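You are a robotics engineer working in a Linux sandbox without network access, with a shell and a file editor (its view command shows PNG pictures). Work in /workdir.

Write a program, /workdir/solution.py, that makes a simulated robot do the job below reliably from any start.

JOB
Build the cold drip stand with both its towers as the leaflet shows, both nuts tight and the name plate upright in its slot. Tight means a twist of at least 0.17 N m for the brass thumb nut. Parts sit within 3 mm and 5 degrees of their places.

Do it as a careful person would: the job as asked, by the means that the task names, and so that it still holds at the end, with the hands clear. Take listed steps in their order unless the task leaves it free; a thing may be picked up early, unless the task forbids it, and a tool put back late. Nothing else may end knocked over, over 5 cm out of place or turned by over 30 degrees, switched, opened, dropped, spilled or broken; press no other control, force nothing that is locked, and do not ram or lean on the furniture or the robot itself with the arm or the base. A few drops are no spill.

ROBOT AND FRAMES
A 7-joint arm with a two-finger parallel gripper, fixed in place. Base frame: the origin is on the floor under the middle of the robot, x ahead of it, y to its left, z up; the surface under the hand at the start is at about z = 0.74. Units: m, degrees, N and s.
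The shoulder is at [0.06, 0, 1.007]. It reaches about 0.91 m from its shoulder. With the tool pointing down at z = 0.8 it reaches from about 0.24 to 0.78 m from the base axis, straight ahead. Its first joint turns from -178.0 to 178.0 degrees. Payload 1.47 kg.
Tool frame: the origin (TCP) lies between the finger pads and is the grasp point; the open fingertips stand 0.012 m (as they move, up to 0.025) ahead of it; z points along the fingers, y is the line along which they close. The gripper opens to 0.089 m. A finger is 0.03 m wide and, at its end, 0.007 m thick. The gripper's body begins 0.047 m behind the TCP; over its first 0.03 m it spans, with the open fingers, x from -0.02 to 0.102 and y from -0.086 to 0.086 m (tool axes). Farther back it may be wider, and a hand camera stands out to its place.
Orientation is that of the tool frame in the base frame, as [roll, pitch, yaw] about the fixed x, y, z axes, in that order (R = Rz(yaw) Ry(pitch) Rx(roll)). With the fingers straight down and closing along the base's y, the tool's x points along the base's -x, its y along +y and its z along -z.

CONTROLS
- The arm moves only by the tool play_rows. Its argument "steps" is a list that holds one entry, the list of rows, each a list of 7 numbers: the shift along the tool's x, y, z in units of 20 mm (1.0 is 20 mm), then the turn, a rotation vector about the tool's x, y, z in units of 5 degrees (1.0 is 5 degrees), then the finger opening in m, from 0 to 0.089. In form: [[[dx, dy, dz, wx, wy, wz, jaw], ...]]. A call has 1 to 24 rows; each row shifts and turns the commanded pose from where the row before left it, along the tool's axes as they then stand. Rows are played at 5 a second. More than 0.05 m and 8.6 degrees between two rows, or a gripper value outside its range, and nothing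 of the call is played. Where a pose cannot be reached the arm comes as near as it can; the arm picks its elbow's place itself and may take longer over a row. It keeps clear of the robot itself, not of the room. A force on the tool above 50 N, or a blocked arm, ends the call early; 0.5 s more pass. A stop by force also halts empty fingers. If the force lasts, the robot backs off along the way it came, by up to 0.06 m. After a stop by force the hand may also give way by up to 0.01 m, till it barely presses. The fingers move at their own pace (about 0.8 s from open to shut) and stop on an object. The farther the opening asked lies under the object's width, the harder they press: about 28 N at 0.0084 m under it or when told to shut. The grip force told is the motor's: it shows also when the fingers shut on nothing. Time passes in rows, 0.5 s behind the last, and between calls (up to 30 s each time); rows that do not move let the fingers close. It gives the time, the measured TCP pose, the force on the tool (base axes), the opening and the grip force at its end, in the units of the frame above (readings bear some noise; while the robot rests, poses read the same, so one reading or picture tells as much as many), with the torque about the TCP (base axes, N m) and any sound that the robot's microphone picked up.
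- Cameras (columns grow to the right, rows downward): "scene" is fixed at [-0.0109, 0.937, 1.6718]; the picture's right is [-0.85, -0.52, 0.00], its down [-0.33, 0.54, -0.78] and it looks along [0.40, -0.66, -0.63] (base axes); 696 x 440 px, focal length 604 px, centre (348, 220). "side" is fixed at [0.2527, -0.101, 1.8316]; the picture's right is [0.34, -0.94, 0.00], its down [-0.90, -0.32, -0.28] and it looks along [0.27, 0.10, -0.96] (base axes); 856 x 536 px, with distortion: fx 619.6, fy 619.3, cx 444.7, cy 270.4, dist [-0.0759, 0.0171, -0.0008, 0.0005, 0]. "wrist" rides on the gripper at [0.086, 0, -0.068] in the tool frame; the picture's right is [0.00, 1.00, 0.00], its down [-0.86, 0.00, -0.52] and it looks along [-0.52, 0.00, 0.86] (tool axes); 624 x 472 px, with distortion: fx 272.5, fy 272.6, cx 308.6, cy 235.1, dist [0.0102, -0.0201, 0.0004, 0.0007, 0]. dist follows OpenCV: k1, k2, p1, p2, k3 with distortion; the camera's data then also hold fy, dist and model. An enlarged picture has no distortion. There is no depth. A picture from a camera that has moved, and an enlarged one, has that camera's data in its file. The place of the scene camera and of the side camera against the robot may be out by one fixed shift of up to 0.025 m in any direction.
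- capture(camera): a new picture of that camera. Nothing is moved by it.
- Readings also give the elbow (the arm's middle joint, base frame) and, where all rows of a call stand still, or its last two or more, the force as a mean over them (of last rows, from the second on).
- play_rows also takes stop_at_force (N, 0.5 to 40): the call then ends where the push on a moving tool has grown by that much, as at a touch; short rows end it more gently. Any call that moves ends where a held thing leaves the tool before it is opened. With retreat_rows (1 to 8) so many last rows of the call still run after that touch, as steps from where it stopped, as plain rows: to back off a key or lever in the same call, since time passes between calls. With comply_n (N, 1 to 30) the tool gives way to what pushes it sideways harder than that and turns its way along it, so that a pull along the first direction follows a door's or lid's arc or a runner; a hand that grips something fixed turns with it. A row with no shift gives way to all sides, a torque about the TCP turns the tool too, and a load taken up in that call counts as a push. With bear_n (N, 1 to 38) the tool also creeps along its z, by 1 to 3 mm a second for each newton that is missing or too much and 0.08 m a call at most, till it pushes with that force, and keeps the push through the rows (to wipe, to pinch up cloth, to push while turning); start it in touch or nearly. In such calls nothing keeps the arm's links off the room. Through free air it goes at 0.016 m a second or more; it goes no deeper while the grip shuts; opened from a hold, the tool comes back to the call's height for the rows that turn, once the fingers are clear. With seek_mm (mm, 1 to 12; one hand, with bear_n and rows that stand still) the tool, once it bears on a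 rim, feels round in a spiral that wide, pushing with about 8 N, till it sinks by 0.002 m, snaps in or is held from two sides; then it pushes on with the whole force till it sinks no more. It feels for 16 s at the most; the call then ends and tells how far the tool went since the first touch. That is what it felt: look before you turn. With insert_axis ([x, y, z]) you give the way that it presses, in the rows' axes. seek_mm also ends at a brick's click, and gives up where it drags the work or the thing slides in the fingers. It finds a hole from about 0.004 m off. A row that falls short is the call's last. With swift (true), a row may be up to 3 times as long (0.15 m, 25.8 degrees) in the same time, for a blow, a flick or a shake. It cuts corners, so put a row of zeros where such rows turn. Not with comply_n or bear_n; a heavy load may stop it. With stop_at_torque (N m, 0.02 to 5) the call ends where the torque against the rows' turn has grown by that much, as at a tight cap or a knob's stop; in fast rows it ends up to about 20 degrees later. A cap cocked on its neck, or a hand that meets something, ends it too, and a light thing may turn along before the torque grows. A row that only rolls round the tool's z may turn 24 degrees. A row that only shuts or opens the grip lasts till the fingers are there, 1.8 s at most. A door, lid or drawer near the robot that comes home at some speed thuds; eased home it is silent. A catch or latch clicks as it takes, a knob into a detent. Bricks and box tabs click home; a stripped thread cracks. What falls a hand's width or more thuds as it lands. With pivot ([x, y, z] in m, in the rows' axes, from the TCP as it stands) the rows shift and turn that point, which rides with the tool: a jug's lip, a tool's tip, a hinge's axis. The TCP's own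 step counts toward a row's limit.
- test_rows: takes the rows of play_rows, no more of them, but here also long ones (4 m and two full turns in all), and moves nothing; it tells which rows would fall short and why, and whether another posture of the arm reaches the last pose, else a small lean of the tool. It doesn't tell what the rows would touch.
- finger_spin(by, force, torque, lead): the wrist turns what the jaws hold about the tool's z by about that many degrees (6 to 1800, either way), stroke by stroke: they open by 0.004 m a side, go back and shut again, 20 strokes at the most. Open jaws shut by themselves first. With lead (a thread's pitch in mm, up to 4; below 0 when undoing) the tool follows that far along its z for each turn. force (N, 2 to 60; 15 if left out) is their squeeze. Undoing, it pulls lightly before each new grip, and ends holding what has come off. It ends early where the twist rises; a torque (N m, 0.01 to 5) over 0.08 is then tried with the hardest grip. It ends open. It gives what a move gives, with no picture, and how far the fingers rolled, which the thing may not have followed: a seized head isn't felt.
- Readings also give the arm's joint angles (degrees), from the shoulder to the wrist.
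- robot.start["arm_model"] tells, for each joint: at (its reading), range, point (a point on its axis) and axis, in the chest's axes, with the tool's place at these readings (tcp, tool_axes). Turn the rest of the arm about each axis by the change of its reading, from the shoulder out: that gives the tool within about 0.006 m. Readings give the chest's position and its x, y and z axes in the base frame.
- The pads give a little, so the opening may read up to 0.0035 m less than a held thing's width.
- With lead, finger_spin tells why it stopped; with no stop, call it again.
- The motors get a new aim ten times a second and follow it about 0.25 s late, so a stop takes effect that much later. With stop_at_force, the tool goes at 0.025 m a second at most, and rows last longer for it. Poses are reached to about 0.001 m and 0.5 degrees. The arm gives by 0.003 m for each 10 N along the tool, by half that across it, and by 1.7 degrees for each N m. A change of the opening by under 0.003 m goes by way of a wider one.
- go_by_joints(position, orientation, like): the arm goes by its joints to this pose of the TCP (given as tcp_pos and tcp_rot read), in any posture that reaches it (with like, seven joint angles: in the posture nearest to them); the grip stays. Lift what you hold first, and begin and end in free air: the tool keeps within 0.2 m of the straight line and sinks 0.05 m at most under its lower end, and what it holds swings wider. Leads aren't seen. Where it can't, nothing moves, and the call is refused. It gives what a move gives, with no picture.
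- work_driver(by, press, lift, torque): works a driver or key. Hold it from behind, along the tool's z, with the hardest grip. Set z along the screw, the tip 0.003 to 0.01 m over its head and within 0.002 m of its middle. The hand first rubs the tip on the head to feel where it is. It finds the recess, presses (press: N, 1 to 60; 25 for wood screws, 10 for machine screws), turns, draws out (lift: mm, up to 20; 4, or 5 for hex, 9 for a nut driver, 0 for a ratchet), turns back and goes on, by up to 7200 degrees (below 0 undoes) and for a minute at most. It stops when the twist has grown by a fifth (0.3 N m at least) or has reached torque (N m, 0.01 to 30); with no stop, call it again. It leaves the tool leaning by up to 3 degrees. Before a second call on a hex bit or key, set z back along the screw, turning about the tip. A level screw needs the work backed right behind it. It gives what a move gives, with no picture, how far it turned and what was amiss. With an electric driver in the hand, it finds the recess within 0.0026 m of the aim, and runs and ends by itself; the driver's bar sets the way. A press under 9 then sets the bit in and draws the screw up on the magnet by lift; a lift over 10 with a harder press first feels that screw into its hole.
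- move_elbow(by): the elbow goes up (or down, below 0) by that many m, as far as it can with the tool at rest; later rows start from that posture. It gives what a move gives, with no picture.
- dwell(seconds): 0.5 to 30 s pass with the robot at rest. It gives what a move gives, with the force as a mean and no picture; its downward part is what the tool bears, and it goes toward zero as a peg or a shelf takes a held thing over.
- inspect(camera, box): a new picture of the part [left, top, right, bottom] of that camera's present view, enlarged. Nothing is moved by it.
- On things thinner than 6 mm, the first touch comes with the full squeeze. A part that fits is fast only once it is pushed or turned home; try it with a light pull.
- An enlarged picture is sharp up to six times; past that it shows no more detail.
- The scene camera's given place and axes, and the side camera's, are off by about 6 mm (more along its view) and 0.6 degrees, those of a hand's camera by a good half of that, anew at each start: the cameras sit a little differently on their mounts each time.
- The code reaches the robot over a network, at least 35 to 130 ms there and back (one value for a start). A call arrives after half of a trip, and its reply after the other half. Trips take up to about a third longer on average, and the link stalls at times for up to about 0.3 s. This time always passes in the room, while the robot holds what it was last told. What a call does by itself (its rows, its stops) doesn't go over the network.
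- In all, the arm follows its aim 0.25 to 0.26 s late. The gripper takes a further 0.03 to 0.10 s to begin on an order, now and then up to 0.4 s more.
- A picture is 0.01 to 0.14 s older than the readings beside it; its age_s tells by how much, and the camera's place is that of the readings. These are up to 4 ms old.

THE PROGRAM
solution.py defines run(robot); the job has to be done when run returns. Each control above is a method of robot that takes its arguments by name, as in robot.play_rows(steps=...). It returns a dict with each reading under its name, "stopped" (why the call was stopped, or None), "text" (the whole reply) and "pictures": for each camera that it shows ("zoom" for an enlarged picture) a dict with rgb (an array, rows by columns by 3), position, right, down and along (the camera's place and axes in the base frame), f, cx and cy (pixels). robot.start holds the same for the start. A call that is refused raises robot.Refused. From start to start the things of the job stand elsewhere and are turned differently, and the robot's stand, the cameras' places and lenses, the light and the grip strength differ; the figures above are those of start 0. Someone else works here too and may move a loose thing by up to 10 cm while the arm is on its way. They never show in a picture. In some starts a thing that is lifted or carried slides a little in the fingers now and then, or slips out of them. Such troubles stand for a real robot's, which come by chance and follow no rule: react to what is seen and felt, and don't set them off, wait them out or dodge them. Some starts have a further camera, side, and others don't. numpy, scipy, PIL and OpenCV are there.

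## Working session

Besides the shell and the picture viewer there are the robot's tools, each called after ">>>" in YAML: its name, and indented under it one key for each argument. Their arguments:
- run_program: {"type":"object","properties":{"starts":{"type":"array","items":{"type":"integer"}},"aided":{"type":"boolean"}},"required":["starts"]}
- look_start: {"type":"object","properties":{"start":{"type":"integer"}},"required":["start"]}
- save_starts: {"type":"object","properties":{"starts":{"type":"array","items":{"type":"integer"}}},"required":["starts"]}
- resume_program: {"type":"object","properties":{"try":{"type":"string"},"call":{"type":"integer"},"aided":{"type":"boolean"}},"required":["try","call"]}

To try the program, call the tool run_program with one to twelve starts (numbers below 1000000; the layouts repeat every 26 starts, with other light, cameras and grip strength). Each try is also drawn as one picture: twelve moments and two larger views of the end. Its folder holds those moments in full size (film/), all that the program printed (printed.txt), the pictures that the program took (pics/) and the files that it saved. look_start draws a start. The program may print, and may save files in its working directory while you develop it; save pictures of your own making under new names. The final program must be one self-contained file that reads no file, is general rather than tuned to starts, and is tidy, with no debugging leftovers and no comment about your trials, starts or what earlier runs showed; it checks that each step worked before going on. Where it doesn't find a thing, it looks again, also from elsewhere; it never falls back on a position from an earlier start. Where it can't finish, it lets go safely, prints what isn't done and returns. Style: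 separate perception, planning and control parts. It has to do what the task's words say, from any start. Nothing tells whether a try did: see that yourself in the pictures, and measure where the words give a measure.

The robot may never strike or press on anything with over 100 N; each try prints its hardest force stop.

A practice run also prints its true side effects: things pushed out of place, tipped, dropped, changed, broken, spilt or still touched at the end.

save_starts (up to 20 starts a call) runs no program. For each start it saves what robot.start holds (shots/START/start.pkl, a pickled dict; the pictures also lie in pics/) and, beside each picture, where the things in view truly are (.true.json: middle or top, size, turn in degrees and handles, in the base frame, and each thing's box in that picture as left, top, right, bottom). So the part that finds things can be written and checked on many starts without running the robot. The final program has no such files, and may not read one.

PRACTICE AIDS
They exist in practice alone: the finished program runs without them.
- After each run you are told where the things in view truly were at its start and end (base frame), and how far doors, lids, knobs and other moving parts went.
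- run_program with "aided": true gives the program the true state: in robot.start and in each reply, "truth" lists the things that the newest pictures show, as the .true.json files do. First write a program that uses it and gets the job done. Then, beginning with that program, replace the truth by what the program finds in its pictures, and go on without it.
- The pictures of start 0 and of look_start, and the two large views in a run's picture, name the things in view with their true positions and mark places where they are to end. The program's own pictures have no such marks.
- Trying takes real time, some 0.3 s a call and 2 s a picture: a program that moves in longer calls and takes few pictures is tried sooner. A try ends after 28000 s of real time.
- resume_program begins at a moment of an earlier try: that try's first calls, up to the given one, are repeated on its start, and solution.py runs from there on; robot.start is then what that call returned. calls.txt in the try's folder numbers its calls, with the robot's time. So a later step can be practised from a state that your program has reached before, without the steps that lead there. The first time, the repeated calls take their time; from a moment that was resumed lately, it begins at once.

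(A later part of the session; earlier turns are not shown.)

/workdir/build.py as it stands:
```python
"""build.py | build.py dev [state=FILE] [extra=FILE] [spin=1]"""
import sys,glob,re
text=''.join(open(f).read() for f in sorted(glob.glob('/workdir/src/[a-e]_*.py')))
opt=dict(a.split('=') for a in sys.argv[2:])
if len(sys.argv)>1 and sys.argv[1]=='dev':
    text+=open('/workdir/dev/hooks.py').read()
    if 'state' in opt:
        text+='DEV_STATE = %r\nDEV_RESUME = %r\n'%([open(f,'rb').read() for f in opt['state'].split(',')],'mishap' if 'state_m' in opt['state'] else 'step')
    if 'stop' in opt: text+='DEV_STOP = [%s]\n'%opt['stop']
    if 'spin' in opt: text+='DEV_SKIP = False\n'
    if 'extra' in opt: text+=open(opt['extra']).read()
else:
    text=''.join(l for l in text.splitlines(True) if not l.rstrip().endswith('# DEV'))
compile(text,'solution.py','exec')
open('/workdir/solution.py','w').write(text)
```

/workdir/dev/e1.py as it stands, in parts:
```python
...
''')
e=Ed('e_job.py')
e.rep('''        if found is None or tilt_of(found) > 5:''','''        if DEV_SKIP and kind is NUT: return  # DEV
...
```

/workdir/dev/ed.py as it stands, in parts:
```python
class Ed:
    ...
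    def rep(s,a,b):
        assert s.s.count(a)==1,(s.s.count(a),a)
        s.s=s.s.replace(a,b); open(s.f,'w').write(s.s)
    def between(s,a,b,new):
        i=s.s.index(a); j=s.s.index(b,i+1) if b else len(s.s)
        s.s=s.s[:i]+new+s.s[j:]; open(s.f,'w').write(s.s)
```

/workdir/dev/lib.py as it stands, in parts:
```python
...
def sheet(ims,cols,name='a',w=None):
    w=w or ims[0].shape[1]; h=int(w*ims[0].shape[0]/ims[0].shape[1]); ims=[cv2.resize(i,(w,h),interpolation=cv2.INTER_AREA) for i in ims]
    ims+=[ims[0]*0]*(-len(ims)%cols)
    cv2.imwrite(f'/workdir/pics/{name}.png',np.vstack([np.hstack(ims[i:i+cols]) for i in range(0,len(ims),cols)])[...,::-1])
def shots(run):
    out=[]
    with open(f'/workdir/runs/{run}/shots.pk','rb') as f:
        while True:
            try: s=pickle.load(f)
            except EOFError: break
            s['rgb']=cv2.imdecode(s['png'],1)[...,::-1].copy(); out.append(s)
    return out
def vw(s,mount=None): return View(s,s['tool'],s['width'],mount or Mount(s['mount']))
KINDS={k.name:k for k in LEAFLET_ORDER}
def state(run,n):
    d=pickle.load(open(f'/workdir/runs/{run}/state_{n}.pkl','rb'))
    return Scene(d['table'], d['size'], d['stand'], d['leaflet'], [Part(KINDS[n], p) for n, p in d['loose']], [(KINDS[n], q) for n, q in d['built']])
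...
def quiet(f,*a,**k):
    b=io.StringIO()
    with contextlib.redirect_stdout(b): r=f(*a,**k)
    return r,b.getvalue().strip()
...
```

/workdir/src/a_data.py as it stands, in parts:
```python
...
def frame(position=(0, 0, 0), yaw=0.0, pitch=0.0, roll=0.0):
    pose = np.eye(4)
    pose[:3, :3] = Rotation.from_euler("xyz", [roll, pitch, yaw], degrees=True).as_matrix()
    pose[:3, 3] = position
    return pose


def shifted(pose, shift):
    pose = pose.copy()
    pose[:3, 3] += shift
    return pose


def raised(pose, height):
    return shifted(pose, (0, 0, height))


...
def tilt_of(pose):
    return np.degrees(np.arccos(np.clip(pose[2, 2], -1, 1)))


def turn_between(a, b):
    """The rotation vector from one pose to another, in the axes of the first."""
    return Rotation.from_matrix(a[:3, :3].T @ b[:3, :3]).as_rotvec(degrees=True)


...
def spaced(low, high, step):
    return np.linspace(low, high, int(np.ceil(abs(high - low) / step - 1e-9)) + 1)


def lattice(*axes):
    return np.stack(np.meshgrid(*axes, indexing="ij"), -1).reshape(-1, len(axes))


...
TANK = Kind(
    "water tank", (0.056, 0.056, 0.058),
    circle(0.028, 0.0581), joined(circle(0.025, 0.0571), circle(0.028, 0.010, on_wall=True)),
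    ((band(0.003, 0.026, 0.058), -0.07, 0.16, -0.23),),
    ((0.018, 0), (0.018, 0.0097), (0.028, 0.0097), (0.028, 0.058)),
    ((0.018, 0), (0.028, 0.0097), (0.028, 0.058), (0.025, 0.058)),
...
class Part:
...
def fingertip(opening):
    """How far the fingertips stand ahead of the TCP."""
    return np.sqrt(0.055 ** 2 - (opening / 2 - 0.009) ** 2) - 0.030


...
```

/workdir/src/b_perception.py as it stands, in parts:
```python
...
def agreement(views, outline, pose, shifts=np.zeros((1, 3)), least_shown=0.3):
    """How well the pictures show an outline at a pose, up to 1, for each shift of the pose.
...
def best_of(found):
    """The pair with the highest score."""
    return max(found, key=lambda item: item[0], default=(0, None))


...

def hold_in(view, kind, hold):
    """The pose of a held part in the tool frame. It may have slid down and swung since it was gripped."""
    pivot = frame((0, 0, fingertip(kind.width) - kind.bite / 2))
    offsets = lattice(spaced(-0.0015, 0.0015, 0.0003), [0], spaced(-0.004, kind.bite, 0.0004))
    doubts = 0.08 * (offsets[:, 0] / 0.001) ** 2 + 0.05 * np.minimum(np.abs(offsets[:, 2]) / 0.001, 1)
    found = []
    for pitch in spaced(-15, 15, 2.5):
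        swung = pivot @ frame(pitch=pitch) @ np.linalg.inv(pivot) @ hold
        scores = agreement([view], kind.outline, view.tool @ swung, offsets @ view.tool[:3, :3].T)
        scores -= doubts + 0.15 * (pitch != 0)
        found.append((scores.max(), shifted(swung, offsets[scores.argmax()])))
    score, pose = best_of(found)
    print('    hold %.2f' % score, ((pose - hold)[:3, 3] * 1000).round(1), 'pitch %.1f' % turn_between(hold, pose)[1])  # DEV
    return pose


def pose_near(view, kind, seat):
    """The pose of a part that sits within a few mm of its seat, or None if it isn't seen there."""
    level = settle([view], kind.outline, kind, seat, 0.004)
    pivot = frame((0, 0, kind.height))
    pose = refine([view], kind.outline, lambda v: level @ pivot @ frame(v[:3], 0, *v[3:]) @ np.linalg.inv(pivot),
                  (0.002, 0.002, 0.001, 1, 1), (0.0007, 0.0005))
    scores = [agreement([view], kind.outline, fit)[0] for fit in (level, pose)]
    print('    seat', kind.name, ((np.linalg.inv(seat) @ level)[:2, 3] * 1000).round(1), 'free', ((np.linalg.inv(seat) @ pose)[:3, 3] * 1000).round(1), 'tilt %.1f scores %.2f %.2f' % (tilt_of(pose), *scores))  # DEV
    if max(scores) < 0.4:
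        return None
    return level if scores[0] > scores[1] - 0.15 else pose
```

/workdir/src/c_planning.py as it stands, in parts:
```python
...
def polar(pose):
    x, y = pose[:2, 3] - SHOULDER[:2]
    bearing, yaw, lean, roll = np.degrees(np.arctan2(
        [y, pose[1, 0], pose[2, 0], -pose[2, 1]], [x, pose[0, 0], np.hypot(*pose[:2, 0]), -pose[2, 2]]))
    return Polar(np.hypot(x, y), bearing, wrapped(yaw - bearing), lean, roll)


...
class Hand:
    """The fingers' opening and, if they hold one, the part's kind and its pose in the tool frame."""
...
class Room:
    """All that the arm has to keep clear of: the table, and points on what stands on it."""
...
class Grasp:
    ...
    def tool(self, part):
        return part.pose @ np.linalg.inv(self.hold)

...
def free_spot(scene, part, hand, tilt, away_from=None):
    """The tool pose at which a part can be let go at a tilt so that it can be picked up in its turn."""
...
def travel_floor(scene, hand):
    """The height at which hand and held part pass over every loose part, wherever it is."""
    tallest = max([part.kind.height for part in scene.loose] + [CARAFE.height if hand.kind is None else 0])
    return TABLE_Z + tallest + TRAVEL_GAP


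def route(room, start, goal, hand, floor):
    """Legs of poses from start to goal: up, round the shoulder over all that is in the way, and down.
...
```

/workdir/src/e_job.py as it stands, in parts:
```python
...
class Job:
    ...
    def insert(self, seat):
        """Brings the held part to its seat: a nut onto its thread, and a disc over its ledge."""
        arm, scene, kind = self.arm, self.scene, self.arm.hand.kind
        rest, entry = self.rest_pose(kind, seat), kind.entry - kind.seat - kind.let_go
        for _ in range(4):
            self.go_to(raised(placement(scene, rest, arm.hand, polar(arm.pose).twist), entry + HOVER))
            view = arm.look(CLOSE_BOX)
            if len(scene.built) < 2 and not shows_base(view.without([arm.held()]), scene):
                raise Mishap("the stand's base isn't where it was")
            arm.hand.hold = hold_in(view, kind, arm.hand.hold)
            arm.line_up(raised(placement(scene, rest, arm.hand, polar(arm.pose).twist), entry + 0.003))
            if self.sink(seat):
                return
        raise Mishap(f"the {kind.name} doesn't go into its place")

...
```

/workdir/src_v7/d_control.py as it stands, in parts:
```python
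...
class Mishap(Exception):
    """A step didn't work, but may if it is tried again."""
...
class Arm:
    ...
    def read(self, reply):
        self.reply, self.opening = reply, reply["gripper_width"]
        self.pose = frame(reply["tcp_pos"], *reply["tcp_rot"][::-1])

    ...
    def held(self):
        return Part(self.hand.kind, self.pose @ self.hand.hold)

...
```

```bash
cd /workdir; grep -n "shot 11[5-9]" -A3 runs/040_start23/printed.txt | cut -c1-170 | head -40; python3 - <<'E'
import sys; sys.path.insert(0,'dev')
exec(open('dev/lib.py').read())
S=shots('040_start23')
s=S[117]; print({k:(v if k not in('rgb','png','truth') else '') for k,v in s.items()}.keys())
print(s.get('held'), s.get('hold'))
print([t for t in s['truth'] if 'tank' in t['name']])
sheet([S[116]['rgb'],S[117]['rgb']],2,w=600)
E
grep -n "def dev_shot" -A14 dev/hooks.py; grep -n "TANK = " -A8 src/a_data.py; grep -n "def top_grasp" -A14 src/c_planning.py; grep -n "def fingertip" -A5 src/*.py
```

```text
762:   shot 115
763-    locate water tank [471.8   7.6] shift 0.4 score 0.67 colour 0.0
764-   take        t910 n2 [489.4 -24.2 824.2] err [ 0.4  0.5 -0.4] F [0.9, -0.6, 0.5] w 72.0/0 J3 -27 J5 32 J6 68 J7 29  
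765-   feel_toward t912 n7 [489.5 -24.7 784.4] err [ 0.5 -0.   0.3] F [0.5, 0.1, -0.4] w 72.0/0 J3 -25 J5 35 J6 64 J7 25  
--
775:   shot 116
776-    locate water tank [586.3  85.6] shift 0.2 score 0.80 colour 0.4
777-   take        t937 n2 [585.9  86.3 822.7] err [-0.4  0.7  0.8] F [-0.8, 1.0, -0.1] w 71.6/0 J3 -11 J5 6 J6 45 J7 -94  
778-   feel_toward t939 n6 [586.4  85.6 787.9] err [ 0.1 -0.   0.3] F [-0.1, 0.3, 1.0] w 71.6/0 J3 -10 J5 7 J6 41 J7 -95  
--
782:   shot 117
783-    hold 0.25 [-0.3  0.  26.8] pitch 0.0
784-   line_up     t947 n3 [ 452.3  348.6 1036. ] err [-0.5 -0.9 -0.3] F [-0.8, -0.6, -1.9] w 54.7/22 J3 6 J5 -1 J6 76 J7 -93  
785-   feel_toward t947 n1 [ 453.4  349.9 1034.5] err [ 0.6  0.4 -0.3] F [0.3, 0.0, -0.6] w 54.7/22 J3 6 J5 -1 J6 76 J7 -93  
--
800:   shot 118
801-    seat water tank [-2.5  1.2] free [-2.3  0.8 -0.3] tilt 0.3 scores 0.05 0.06
802-Looking again: the water tank doesn't sit in its place.
803-!! mishap m2 t 973.8
--
808:   shot 119
809-   travel      t985 n5 [  47.2  501.2 1138.7] err [ 1.   1.4 -1.3] F [-0.4, 0.3, 0.1] w 88.6/0 J3 34 J5 -4 J6 92 J7 3  
810-    straighten [61.0, 7.7, 33.9, 80.8, -4.1, 92.5, 2.9] [87.5, 6.6, 4.2, 80.8, -0.2, 92.4, 0.2] 986.3
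811-   travel      t989 n12 [ 210.8  331.2 1081.1] err [ 0.7  0.2 -0.5] F [0.3, 0.2, 0.1] w 88.6/0 J3 -7 J5 -6 J6 66 J7 5  
dict_keys(['position', 'right', 'down', 'along', 'f', 'cx', 'cy', 'age_s', 'tool', 'width', 't', 'mount', 'tag', 'kind', 'hold', 'truth', 'png', 'rgb'])
None [[ 1.   -0.   -0.    0.  ]
 [ 0.   -1.    0.   -0.  ]
 [-0.   -0.   -1.    0.05]
 [ 0.    0.    0.    1.  ]]
[{'name': 'blue water tank', 'centre': [0.391, 0.412, 0.971], 'size': [0.056, 0.056, 0.058], 'yaw': -59.0, 'tilt': 0, 'foot_top_z': [0.942, 1.0]}, {'name': 'wooden tank lid', 'centre': [0.349, 0.624, 0.752], 'size': [0.056, 0.056, 0.024], 'yaw': -144.0, 'tilt': 0, 'foot_top_z': [0.74, 0.764]}, {'name': 'blue water tank', 'centre': [0.468, 0.335, 0.982], 'size': [0.056, 0.056, 0.058], 'yaw': 18.0, 'tilt': 41, 'foot_top_z': [0.935, 1.029]}, {'name': 'wooden tank lid', 'centre': [0.551, -0.021, 0.752], 'size': [0.056, 0.056, 0.024], 'yaw': 63.0, 'tilt': 0, 'foot_top_z': [0.74, 0.764]}]
5:def dev_shot(arm, picture):
6-    DEV_CALLS[0] += 1
7-    d = dict({k: v for k, v in picture.items() if k != 'rgb'}, tool=arm.pose, width=arm.opening, t=arm.reply['t'], mount=arm.mount.error.copy(),
8-             tag=sys._getframe(2).f_code.co_name, kind=arm.hand.kind and arm.hand.kind.name, hold=arm.hand.hold, truth=arm.reply.get('truth'),
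9-             png=cv2.imencode('.png', picture['rgb'][..., ::-1])[1])
10-    with open('shots.pk', 'ab') as f: pickle.dump(d, f)
11-    print('   shot', DEV_CALLS[0] - 1)
12-def dev_move(arm, batch, options):
13-    r = arm.reply
14-    print('   %-11s t%.0f n%d' % (sys._getframe(2).f_code.co_name, r['t'], len(batch)), (arm.pose[:3, 3] * 1000).round(1), 'err', ((arm.pose[:3, 3] - batch[-1][:3, 3]) * 1000).round(1),
15-          'F', r['ft_force'], 'w %.1f/%.0f' % (r['gripper_width'] * 1000, r['grip_force']), 'J3 %.0f J5 %.0f J6 %.0f J7 %.0f' % (r['joint angles'][2], *r['joint angles'][4:]), (r['stopped'] or '')[:70], r.get('sound') or '')
16-def dev_save(job, name):
17-    s = job.scene
18-    pickle.dump(dict(table=s.table, size=s.table_size, stand=s.stand, leaflet=s.leaflet, loose=[(p.kind.name, p.pose) for p in s.loose], built=[(k.name, q) for k, q in s.built], off=job.off_centre,
19-                     mount=job.arm.mount.error, aim=job.arm.aim.pose, jaw=job.arm.jaw, t=job.arm.reply['t'], tool=job.arm.pose, hand=(job.arm.hand.opening, job.arm.hand.kind and job.arm.hand.kind.name, job.arm.hand.hold)),
316:TANK = Kind(
317-    "water tank", (0.056, 0.056, 0.058),
318-    circle(0.028, 0.0581), joined(circle(0.025, 0.0571), circle(0.028, 0.010, on_wall=True)),
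319-    ((band(0.003, 0.026, 0.058), -0.07, 0.16, -0.23),),
320-    ((0.018, 0), (0.018, 0.0097), (0.028, 0.0097), (0.028, 0.058)),
321-    ((0.018, 0), (0.028, 0.0097), (0.028, 0.058), (0.025, 0.058)),
322-    least_score=0.4, width=0.056, bite=0.032, deep_bite=0.040, seats=TOWERS, entry=0.2095, seat=0.202)
323-LID = Kind(
324-    "tank lid", (0.056, 0.056, 0.024),
171:def top_grasp(kind, yaw, lean=0.0, width=None, bite=None):
172-    """A grasp of an upright part, with the yaw and the lean in the part's frame."""
173-    width, bite = width or kind.width, bite or kind.bite
174-    return Grasp(np.linalg.inv(reach_down((0, 0, kind.height - bite), yaw, lean, width)), width)
175-
176-
177-def building_grasps(part):
178-    """Grasps with which a part can be put into its place."""
179-    if part.has_fallen:
180-        return []
181-    return [top_grasp(part.kind, yaw) for yaw in range(0, 360, 10 if part.kind.is_round else 180)]
182-
183-
184-def lying_grasps(part, turn, leans, spins=(0,)):
185-    """Grasps round the waist of a fallen part, with the camera turned from the side of its top.
src/a_data.py:459:def fingertip(opening):
src/a_data.py-460-    """How far the fingertips stand ahead of the TCP."""
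src/a_data.py-461-    return np.sqrt(0.055 ** 2 - (opening / 2 - 0.009) ** 2) - 0.030
src/a_data.py-462-
src/a_data.py-463-
src/a_data.py-464-def finger_boxes(opening):
```

View /workdir/pics/a.png

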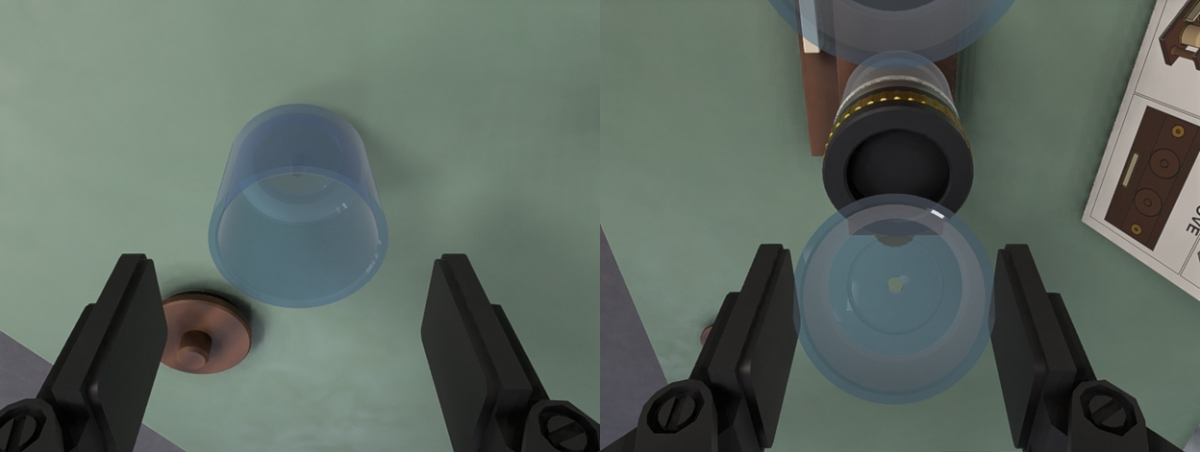

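```bash
cd /workdir; cp -r src src_v8a; python3 - <<'E'
exec(open('/workdir/dev/ed.py').read())
e=Ed('b_perception.py')
old=e.s if hasattr(e,'s') else None
E
cat dev/ed.py; grep -n "def contour" -A22 src/a_data.py; grep -h "    hold " runs/0{17,22,23,25,31,40}_*/printed.txt | awk '{print $2}' | sort -n | head -30 | tr '\n' ' '; ls runs/*/shots.pk | wc -l
```

```text
class Ed:
    def __init__(s,f): s.f='/workdir/src/'+f; s.s=open(s.f).read()
    def rep(s,a,b):
        assert s.s.count(a)==1,(s.s.count(a),a)
        s.s=s.s.replace(a,b); open(s.f,'w').write(s.s)
    def between(s,a,b,new):
        i=s.s.index(a); j=s.s.index(b,i+1) if b else len(s.s)
        s.s=s.s[:i]+new+s.s[j:]; open(s.f,'w').write(s.s)
188:    def contour(self, eye):
189-        """The outline of the part, seen from any side."""
190-        edge = joined(self.creases, *silhouettes(self.profile, eye))
191-        rays = eye - edge[:, 0]
192-        rays /= np.linalg.norm(rays, axis=1, keepdims=True)
193-        return edge[(self.depth(edge[:, 0] + np.geomspace(0.001, 0.08, 16)[:, None, None] * rays) < 0.0003).all(0)]
194-
195-    def depth(self, points):
196-        """How deep points lie inside the part, below zero outside it."""
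197-        x, y, z = np.moveaxis(points, -1, 0)
198-        if self.is_round:
199-            depth = np.interp(z, *np.transpose(self.profile)[::-1]) - np.hypot(x, y)
200-        else:
201-            depth = np.minimum(self.size[0] / 2 - np.abs(x), self.size[1] / 2 - np.abs(y))
202-        return np.minimum(depth, np.minimum(z, self.height - z))
203-
204-    @cached_property
205-    def creases(self):
206-        if self.is_round:
207-            return joined(*[circle(radius, z) for radius, z in self.rims])
208-        x, y = self.size[0] / 2, self.size[1] / 2
209-        feet = lattice((-x, x), (-y, y), [0])
210-        return joined(self.top, rectangle(x, -y, y, 0, 0.004), *[segment(p, p + self.height * UP, 0.002) for p in feet])
0.25 0.41 0.46 0.47 0.48 0.49 0.49 0.51 0.51 0.51 0.51 0.51 0.51 0.51 0.51 0.51 0.52 0.52 0.52 0.52 0.52 0.53 0.53 0.53 0.53 0.53 0.53 0.54 0.54 0.54 75
```

```bash
cd /workdir; cat > dev/p51.py <<'E'
exec(open('/workdir/dev/lib.py').read())
def wide(view,kind,hold):
    pivot = frame((0, 0, fingertip(kind.width) - kind.bite / 2))
    offsets = lattice(spaced(-0.02, 0.02, 0.001), [0], spaced(-0.004, kind.bite + 0.006, 0.001))
    found=[]
    for pitch in spaced(-60, 60, 5):
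        swung = pivot @ frame(pitch=pitch) @ np.linalg.inv(pivot) @ hold
        scores = agreement([view], kind.contour, view.tool @ swung, offsets @ view.tool[:3, :3].T)
        found.append((scores.max(), (pitch,offsets[scores.argmax()]*1000,shifted(swung, offsets[scores.argmax()]))))
    return found
if __name__=='__main__':
    S=shots('040_start23'); s=S[117]; v=vw(s)
    t=time.time(); F=wide(v,TANK,s['hold']); print(time.time()-t)
    for sc,(p,o,h) in F: print(p,'%.2f'%sc,o,Part(TANK,v.tool@h).middle*1000)
E
python3 dev/p51.py
```

```text
0.38274097442626953
-60.0 0.67 [-11.   0.  19.] [469.57 332.86 990.69]
-55.0 0.70 [-13.   0.  22.] [470.56 331.88 986.72]
-50.0 0.78 [-12.   0.  23.] [469.36 333.09 984.78]
-45.0 0.85 [-12.   0.  24.] [468.81 333.64 982.92]
-40.0 0.82 [-11.   0.  24.] [467.49 334.95 982.12]
-35.0 0.59 [-10.   0.  24.] [466.13 336.31 981.4 ]
-30.0 0.61 [-8.  0. 24.] [464.02 338.42 980.76]
-25.0 0.53 [-15.   0.  27.] [468.26 334.2  977.27]
-20.0 0.46 [-15.   0.  27.] [467.5  334.96 976.82]
-15.0 0.38 [-15.   0.  27.] [466.71 335.75 976.47]
-10.0 0.34 [-10.   0.  -0.] [ 462.2   340.18 1003.18]
-5.0 0.32 [-4.  0. 35.] [457.34 345.11 967.98]
0.0 0.27 [-2.  0. 29.] [455.06 347.36 973.91]
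5.0 0.27 [-17.   0.  -4.] [ 464.66  337.72 1007.07]
10.0 0.29 [ 0.  0. 38.] [452.05 350.38 965.1 ]
15.0 0.25 [ 1.  0. 38.] [450.54 351.89 965.34]
20.0 0.23 [-14.   0.  -4.] [ 460.11  342.25 1007.8 ]
25.0 0.26 [-16.   0.  -4.] [ 460.76  341.6  1008.26]
30.0 0.34 [-16.   0.  -4.] [ 460.03  342.33 1008.79]
35.0 0.35 [-20.   0.  -1.] [ 462.18  340.19 1006.45]
40.0 0.24 [-19.   0.   1.] [ 460.83  341.54 1005.15]
45.0 0.24 [-1.  0. 38.] [447.69 354.72 968.81]
50.0 0.23 [-5.  0. 33.] [449.94 352.47 974.7 ]
55.0 0.18 [-3.  0. 33.] [448.01 354.38 975.61]
60.0 0.16 [-15.   0.  27.] [456.03 346.38 982.68]
```

```bash
cd /workdir; python3 - <<'E'
exec(open('/workdir/dev/ed.py').read())
e=Ed('b_perception.py')
e.between('def hold_in(', 'def pose_near(', '''def best_hold(view, kind, outline, hold, pitch, offsets, doubts):
    """The score and the hold that fit best once a part has swung by a pitch and slid by one of the offsets."""
    pivot = frame((0, 0, fingertip(kind.width) - kind.bite / 2))
    swung = pivot @ frame(pitch=pitch) @ np.linalg.inv(pivot) @ hold
    scores = agreement([view], outline, view.tool @ swung, offsets @ view.tool[:3, :3].T) - doubts
    return scores.max(), shifted(swung, offsets[scores.argmax()])


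def hold_in(view, kind, hold):
    """The pose of a held part in the tool frame. It may have slid down and swung since it was gripped."""
    offsets = lattice(spaced(-0.0015, 0.0015, 0.0003), [0], spaced(-0.004, kind.bite, 0.0004))
    doubts = 0.08 * (offsets[:, 0] / 0.001) ** 2 + 0.05 * np.minimum(np.abs(offsets[:, 2]) / 0.001, 1)
    found = [best_hold(view, kind, kind.outline, hold, pitch, offsets, doubts + 0.15 * (pitch != 0))
             for pitch in spaced(-15, 15, 2.5)]
    if best_of(found)[0] < 0.4:
        offsets = lattice(spaced(-0.02, 0.02, 0.001), [0], spaced(0, kind.bite + 0.006, 0.001))
        found += [best_hold(view, kind, kind.contour, hold, sign * pitch, offsets, 0.3)
                  for pitch in spaced(25, 60, 5) for sign in (-1, 1)]
    score, pose = best_of(found)
    print('    hold %.2f' % score, ((pose - hold)[:3, 3] * 1000).round(1), 'pitch %.1f' % turn_between(hold, pose)[1])  # DEV
    return pose


''')
e=Ed('e_job.py')
e.rep('''            arm.hand.hold = hold_in(view, kind, arm.hand.hold)
''','''            arm.hand.hold = hold_in(view, kind, arm.hand.hold)
            if tilt_of(arm.held().pose) > 20:
                raise Mishap(f"the {kind.name} has swung round in the fingers")
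''')
E
cat > dev/p52.py <<'E'
exec(open('/workdir/dev/lib.py').read())
from multiprocessing import Pool
def job(run):
    out=[]
    for i,s in enumerate(shots(run)):
        if s['tag']!='insert' or not s.get('kind'): continue
        kind=KINDS[s['kind']]; v=vw(s); hold=s['hold']
        _,txt=quiet(hold_in,v,kind,hold)
        offsets = lattice(spaced(-0.02, 0.02, 0.001), [0], spaced(0, kind.bite + 0.006, 0.001))
        w=best_of([best_hold(v, kind, kind.contour, hold, sign * pitch, offsets, 0.3) for pitch in spaced(25, 60, 5) for sign in (-1, 1)])[0]
        out.append((run,i,kind.name,float(txt.split()[1]),w,txt))
    return out
runs=[r.split('/')[-2] for r in sorted(glob.glob('/workdir/runs/0[24][02]_*/shots.pk')) if '/020' not in r]
with Pool(6) as p: R=sum(p.map(job,runs),[])
print(len(R))
for k in KINDS:
    r=[x for x in R if x[2]==k]
    if r: print(k,len(r),'normal min %.2f'%min(x[3] for x in r),'wide max %.2f med %.2f'%(max(x[4] for x in r),np.median([x[4] for x in r])))
print([x for x in R if x[0]=='040_start23' and x[1]==117])
E
nproc; time python3 dev/p52.py
```

```text
2
345
name plate 17 normal min 0.57 wide max 0.60 med 0.58
carafe 35 normal min 0.41 wide max 0.45 med 0.35
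column 34 normal min 0.58 wide max 0.35 med 0.24
shelf 18 normal min 0.68 wide max 0.10 med 0.03
thumb nut 34 normal min 0.79 wide max 0.38 med 0.25
brew glass 34 normal min 0.59 wide max 0.32 med 0.19
filter basket 40 normal min 0.66 wide max 0.17 med 0.09
spreader disc 42 normal min 0.49 wide max 0.40 med 0.32
drip valve 34 normal min 0.75 wide max 0.30 med 0.23
water tank 35 normal min 0.49 wide max 0.55 med 0.08
tank lid 22 normal min 0.76 wide max 0.36 med 0.29
[('040_start23', 117, 'water tank', 0.55, np.float64(0.5484159453413227), 'hold 0.55 [-42.    0.   11.7] pitch 45.0')]
real	0m39.981s
user	1m16.235s
sys	0m2.419s
```

```bash
cd /workdir; python3 - <<'E'
exec(open('/workdir/dev/ed.py').read())
e=Ed('b_perception.py')
e.rep("if best_of(found)[0] < 0.4:","if best_of(found)[0] < 0.35:")
e.rep("hold, sign * pitch, offsets, 0.3)","hold, sign * pitch, offsets, 0.4)")
E
cat > dev/p53.py <<'E'
exec(open('/workdir/dev/lib.py').read())
S=shots('040_start23'); s=S[117]; v=vw(s)
h=hold_in(v,TANK,s['hold']); print(tilt_of(v.tool@h))
sc=state('040_start23','m2'); print([p.kind.name for p in sc.loose], len(sc.built))
sc.loose=[p for p in sc.loose if p.kind is not TANK]
hand=Hand(TANK.width,TANK,h); part=Part(TANK,v.tool@h)
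for tilt in (0,90,180):
    t=time.time(); r=free_spot(sc,part,hand,tilt); print(tilt, None if r is None else (np.array(polar(r)), r[:3,3], tilt_of(r@h)), time.time()-t)
    if r is not None:
        legs=route(Room(sc),v.tool,raised(r,.025),hand,travel_floor(sc,hand)); print(None if legs is None else [len(l) for l in legs])
E
python3 dev/p53.py
```

```text
    hold 0.45 [-42.    0.   11.7] pitch 45.0
45.29976930506934
['tank lid', 'tank lid'] 17
0 (array([ 0.57, 21.88, 91.25, 44.9 , -0.  ]), array([0.59, 0.21, 0.81]), np.float64(0.0)) 0.24078106880187988
[2, 13, 2]
90 None 0.00038886070251464844
180 None 0.00032138824462890625
```

```bash
cd /workdir; python3 build.py; awk 'length>120' solution.py | wc -l; python3 -c "
import ast,sys
src=open('solution.py').read(); t=ast.parse(src)
import solution; print('ok', len(src.splitlines()))
names={n.id for n in ast.walk(t) if isinstance(n,ast.Name) and isinstance(n.ctx,ast.Load)}|{n.attr for n in ast.walk(t) if isinstance(n,ast.Attribute)}
print('unused defs',[n.name for n in ast.walk(t) if isinstance(n,(ast.FunctionDef,ast.ClassDef)) and n.name not in names and not n.name.startswith('__')])
print('unused consts',[x.id for n in t.body if isinstance(n,ast.Assign) for tg in n.targets for x in ast.walk(tg) if isinstance(x,ast.Name) and x.id not in names])
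"; grep -n -i "dev\b\|dev_\|debug\|truth\|open(" solution.py | head; grep -n "print(" solution.py; head -30 solution.py; rm -rf src_v8 src_v8a; cp -r src src_v8; cp solution.py solution_v8.py
```

```text
0
ok 2138
unused defs ['run']
unused consts []
2123:                print(f"Looking again: {mishap}.")
2136:            print(f"Stopped: {reason}.")
2138:    print("Not done: " + ", ".join(kind.name for kind, _ in left) if left else "The stand is built.")
"""Builds the cold drip stand in the order of its leaflet.

The hand camera surveys the table and is calibrated on the stand's base. Each part is then looked
at closely, picked from above, checked in the hand, lowered by touch and checked in its place.
Parts that can't be picked from above are first set down on a free spot.

Units are m, degrees, N and s. Poses are 4 x 4 matrices in the robot's base frame.
"""
from collections import Counter
from contextlib import suppress
from copy import copy
from dataclasses import dataclass, field, replace
from functools import cache, cached_property
from typing import NamedTuple

import cv2
import numpy as np
from scipy import fft, ndimage
from scipy.optimize import least_squares
from scipy.spatial.transform import Rotation

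# ======================================================================================
# Geometry
# ======================================================================================


def frame(position=(0, 0, 0), yaw=0.0, pitch=0.0, roll=0.0):
    pose = np.eye(4)
    pose[:3, :3] = Rotation.from_euler("xyz", [roll, pitch, yaw], degrees=True).as_matrix()
    pose[:3, 3] = position
```

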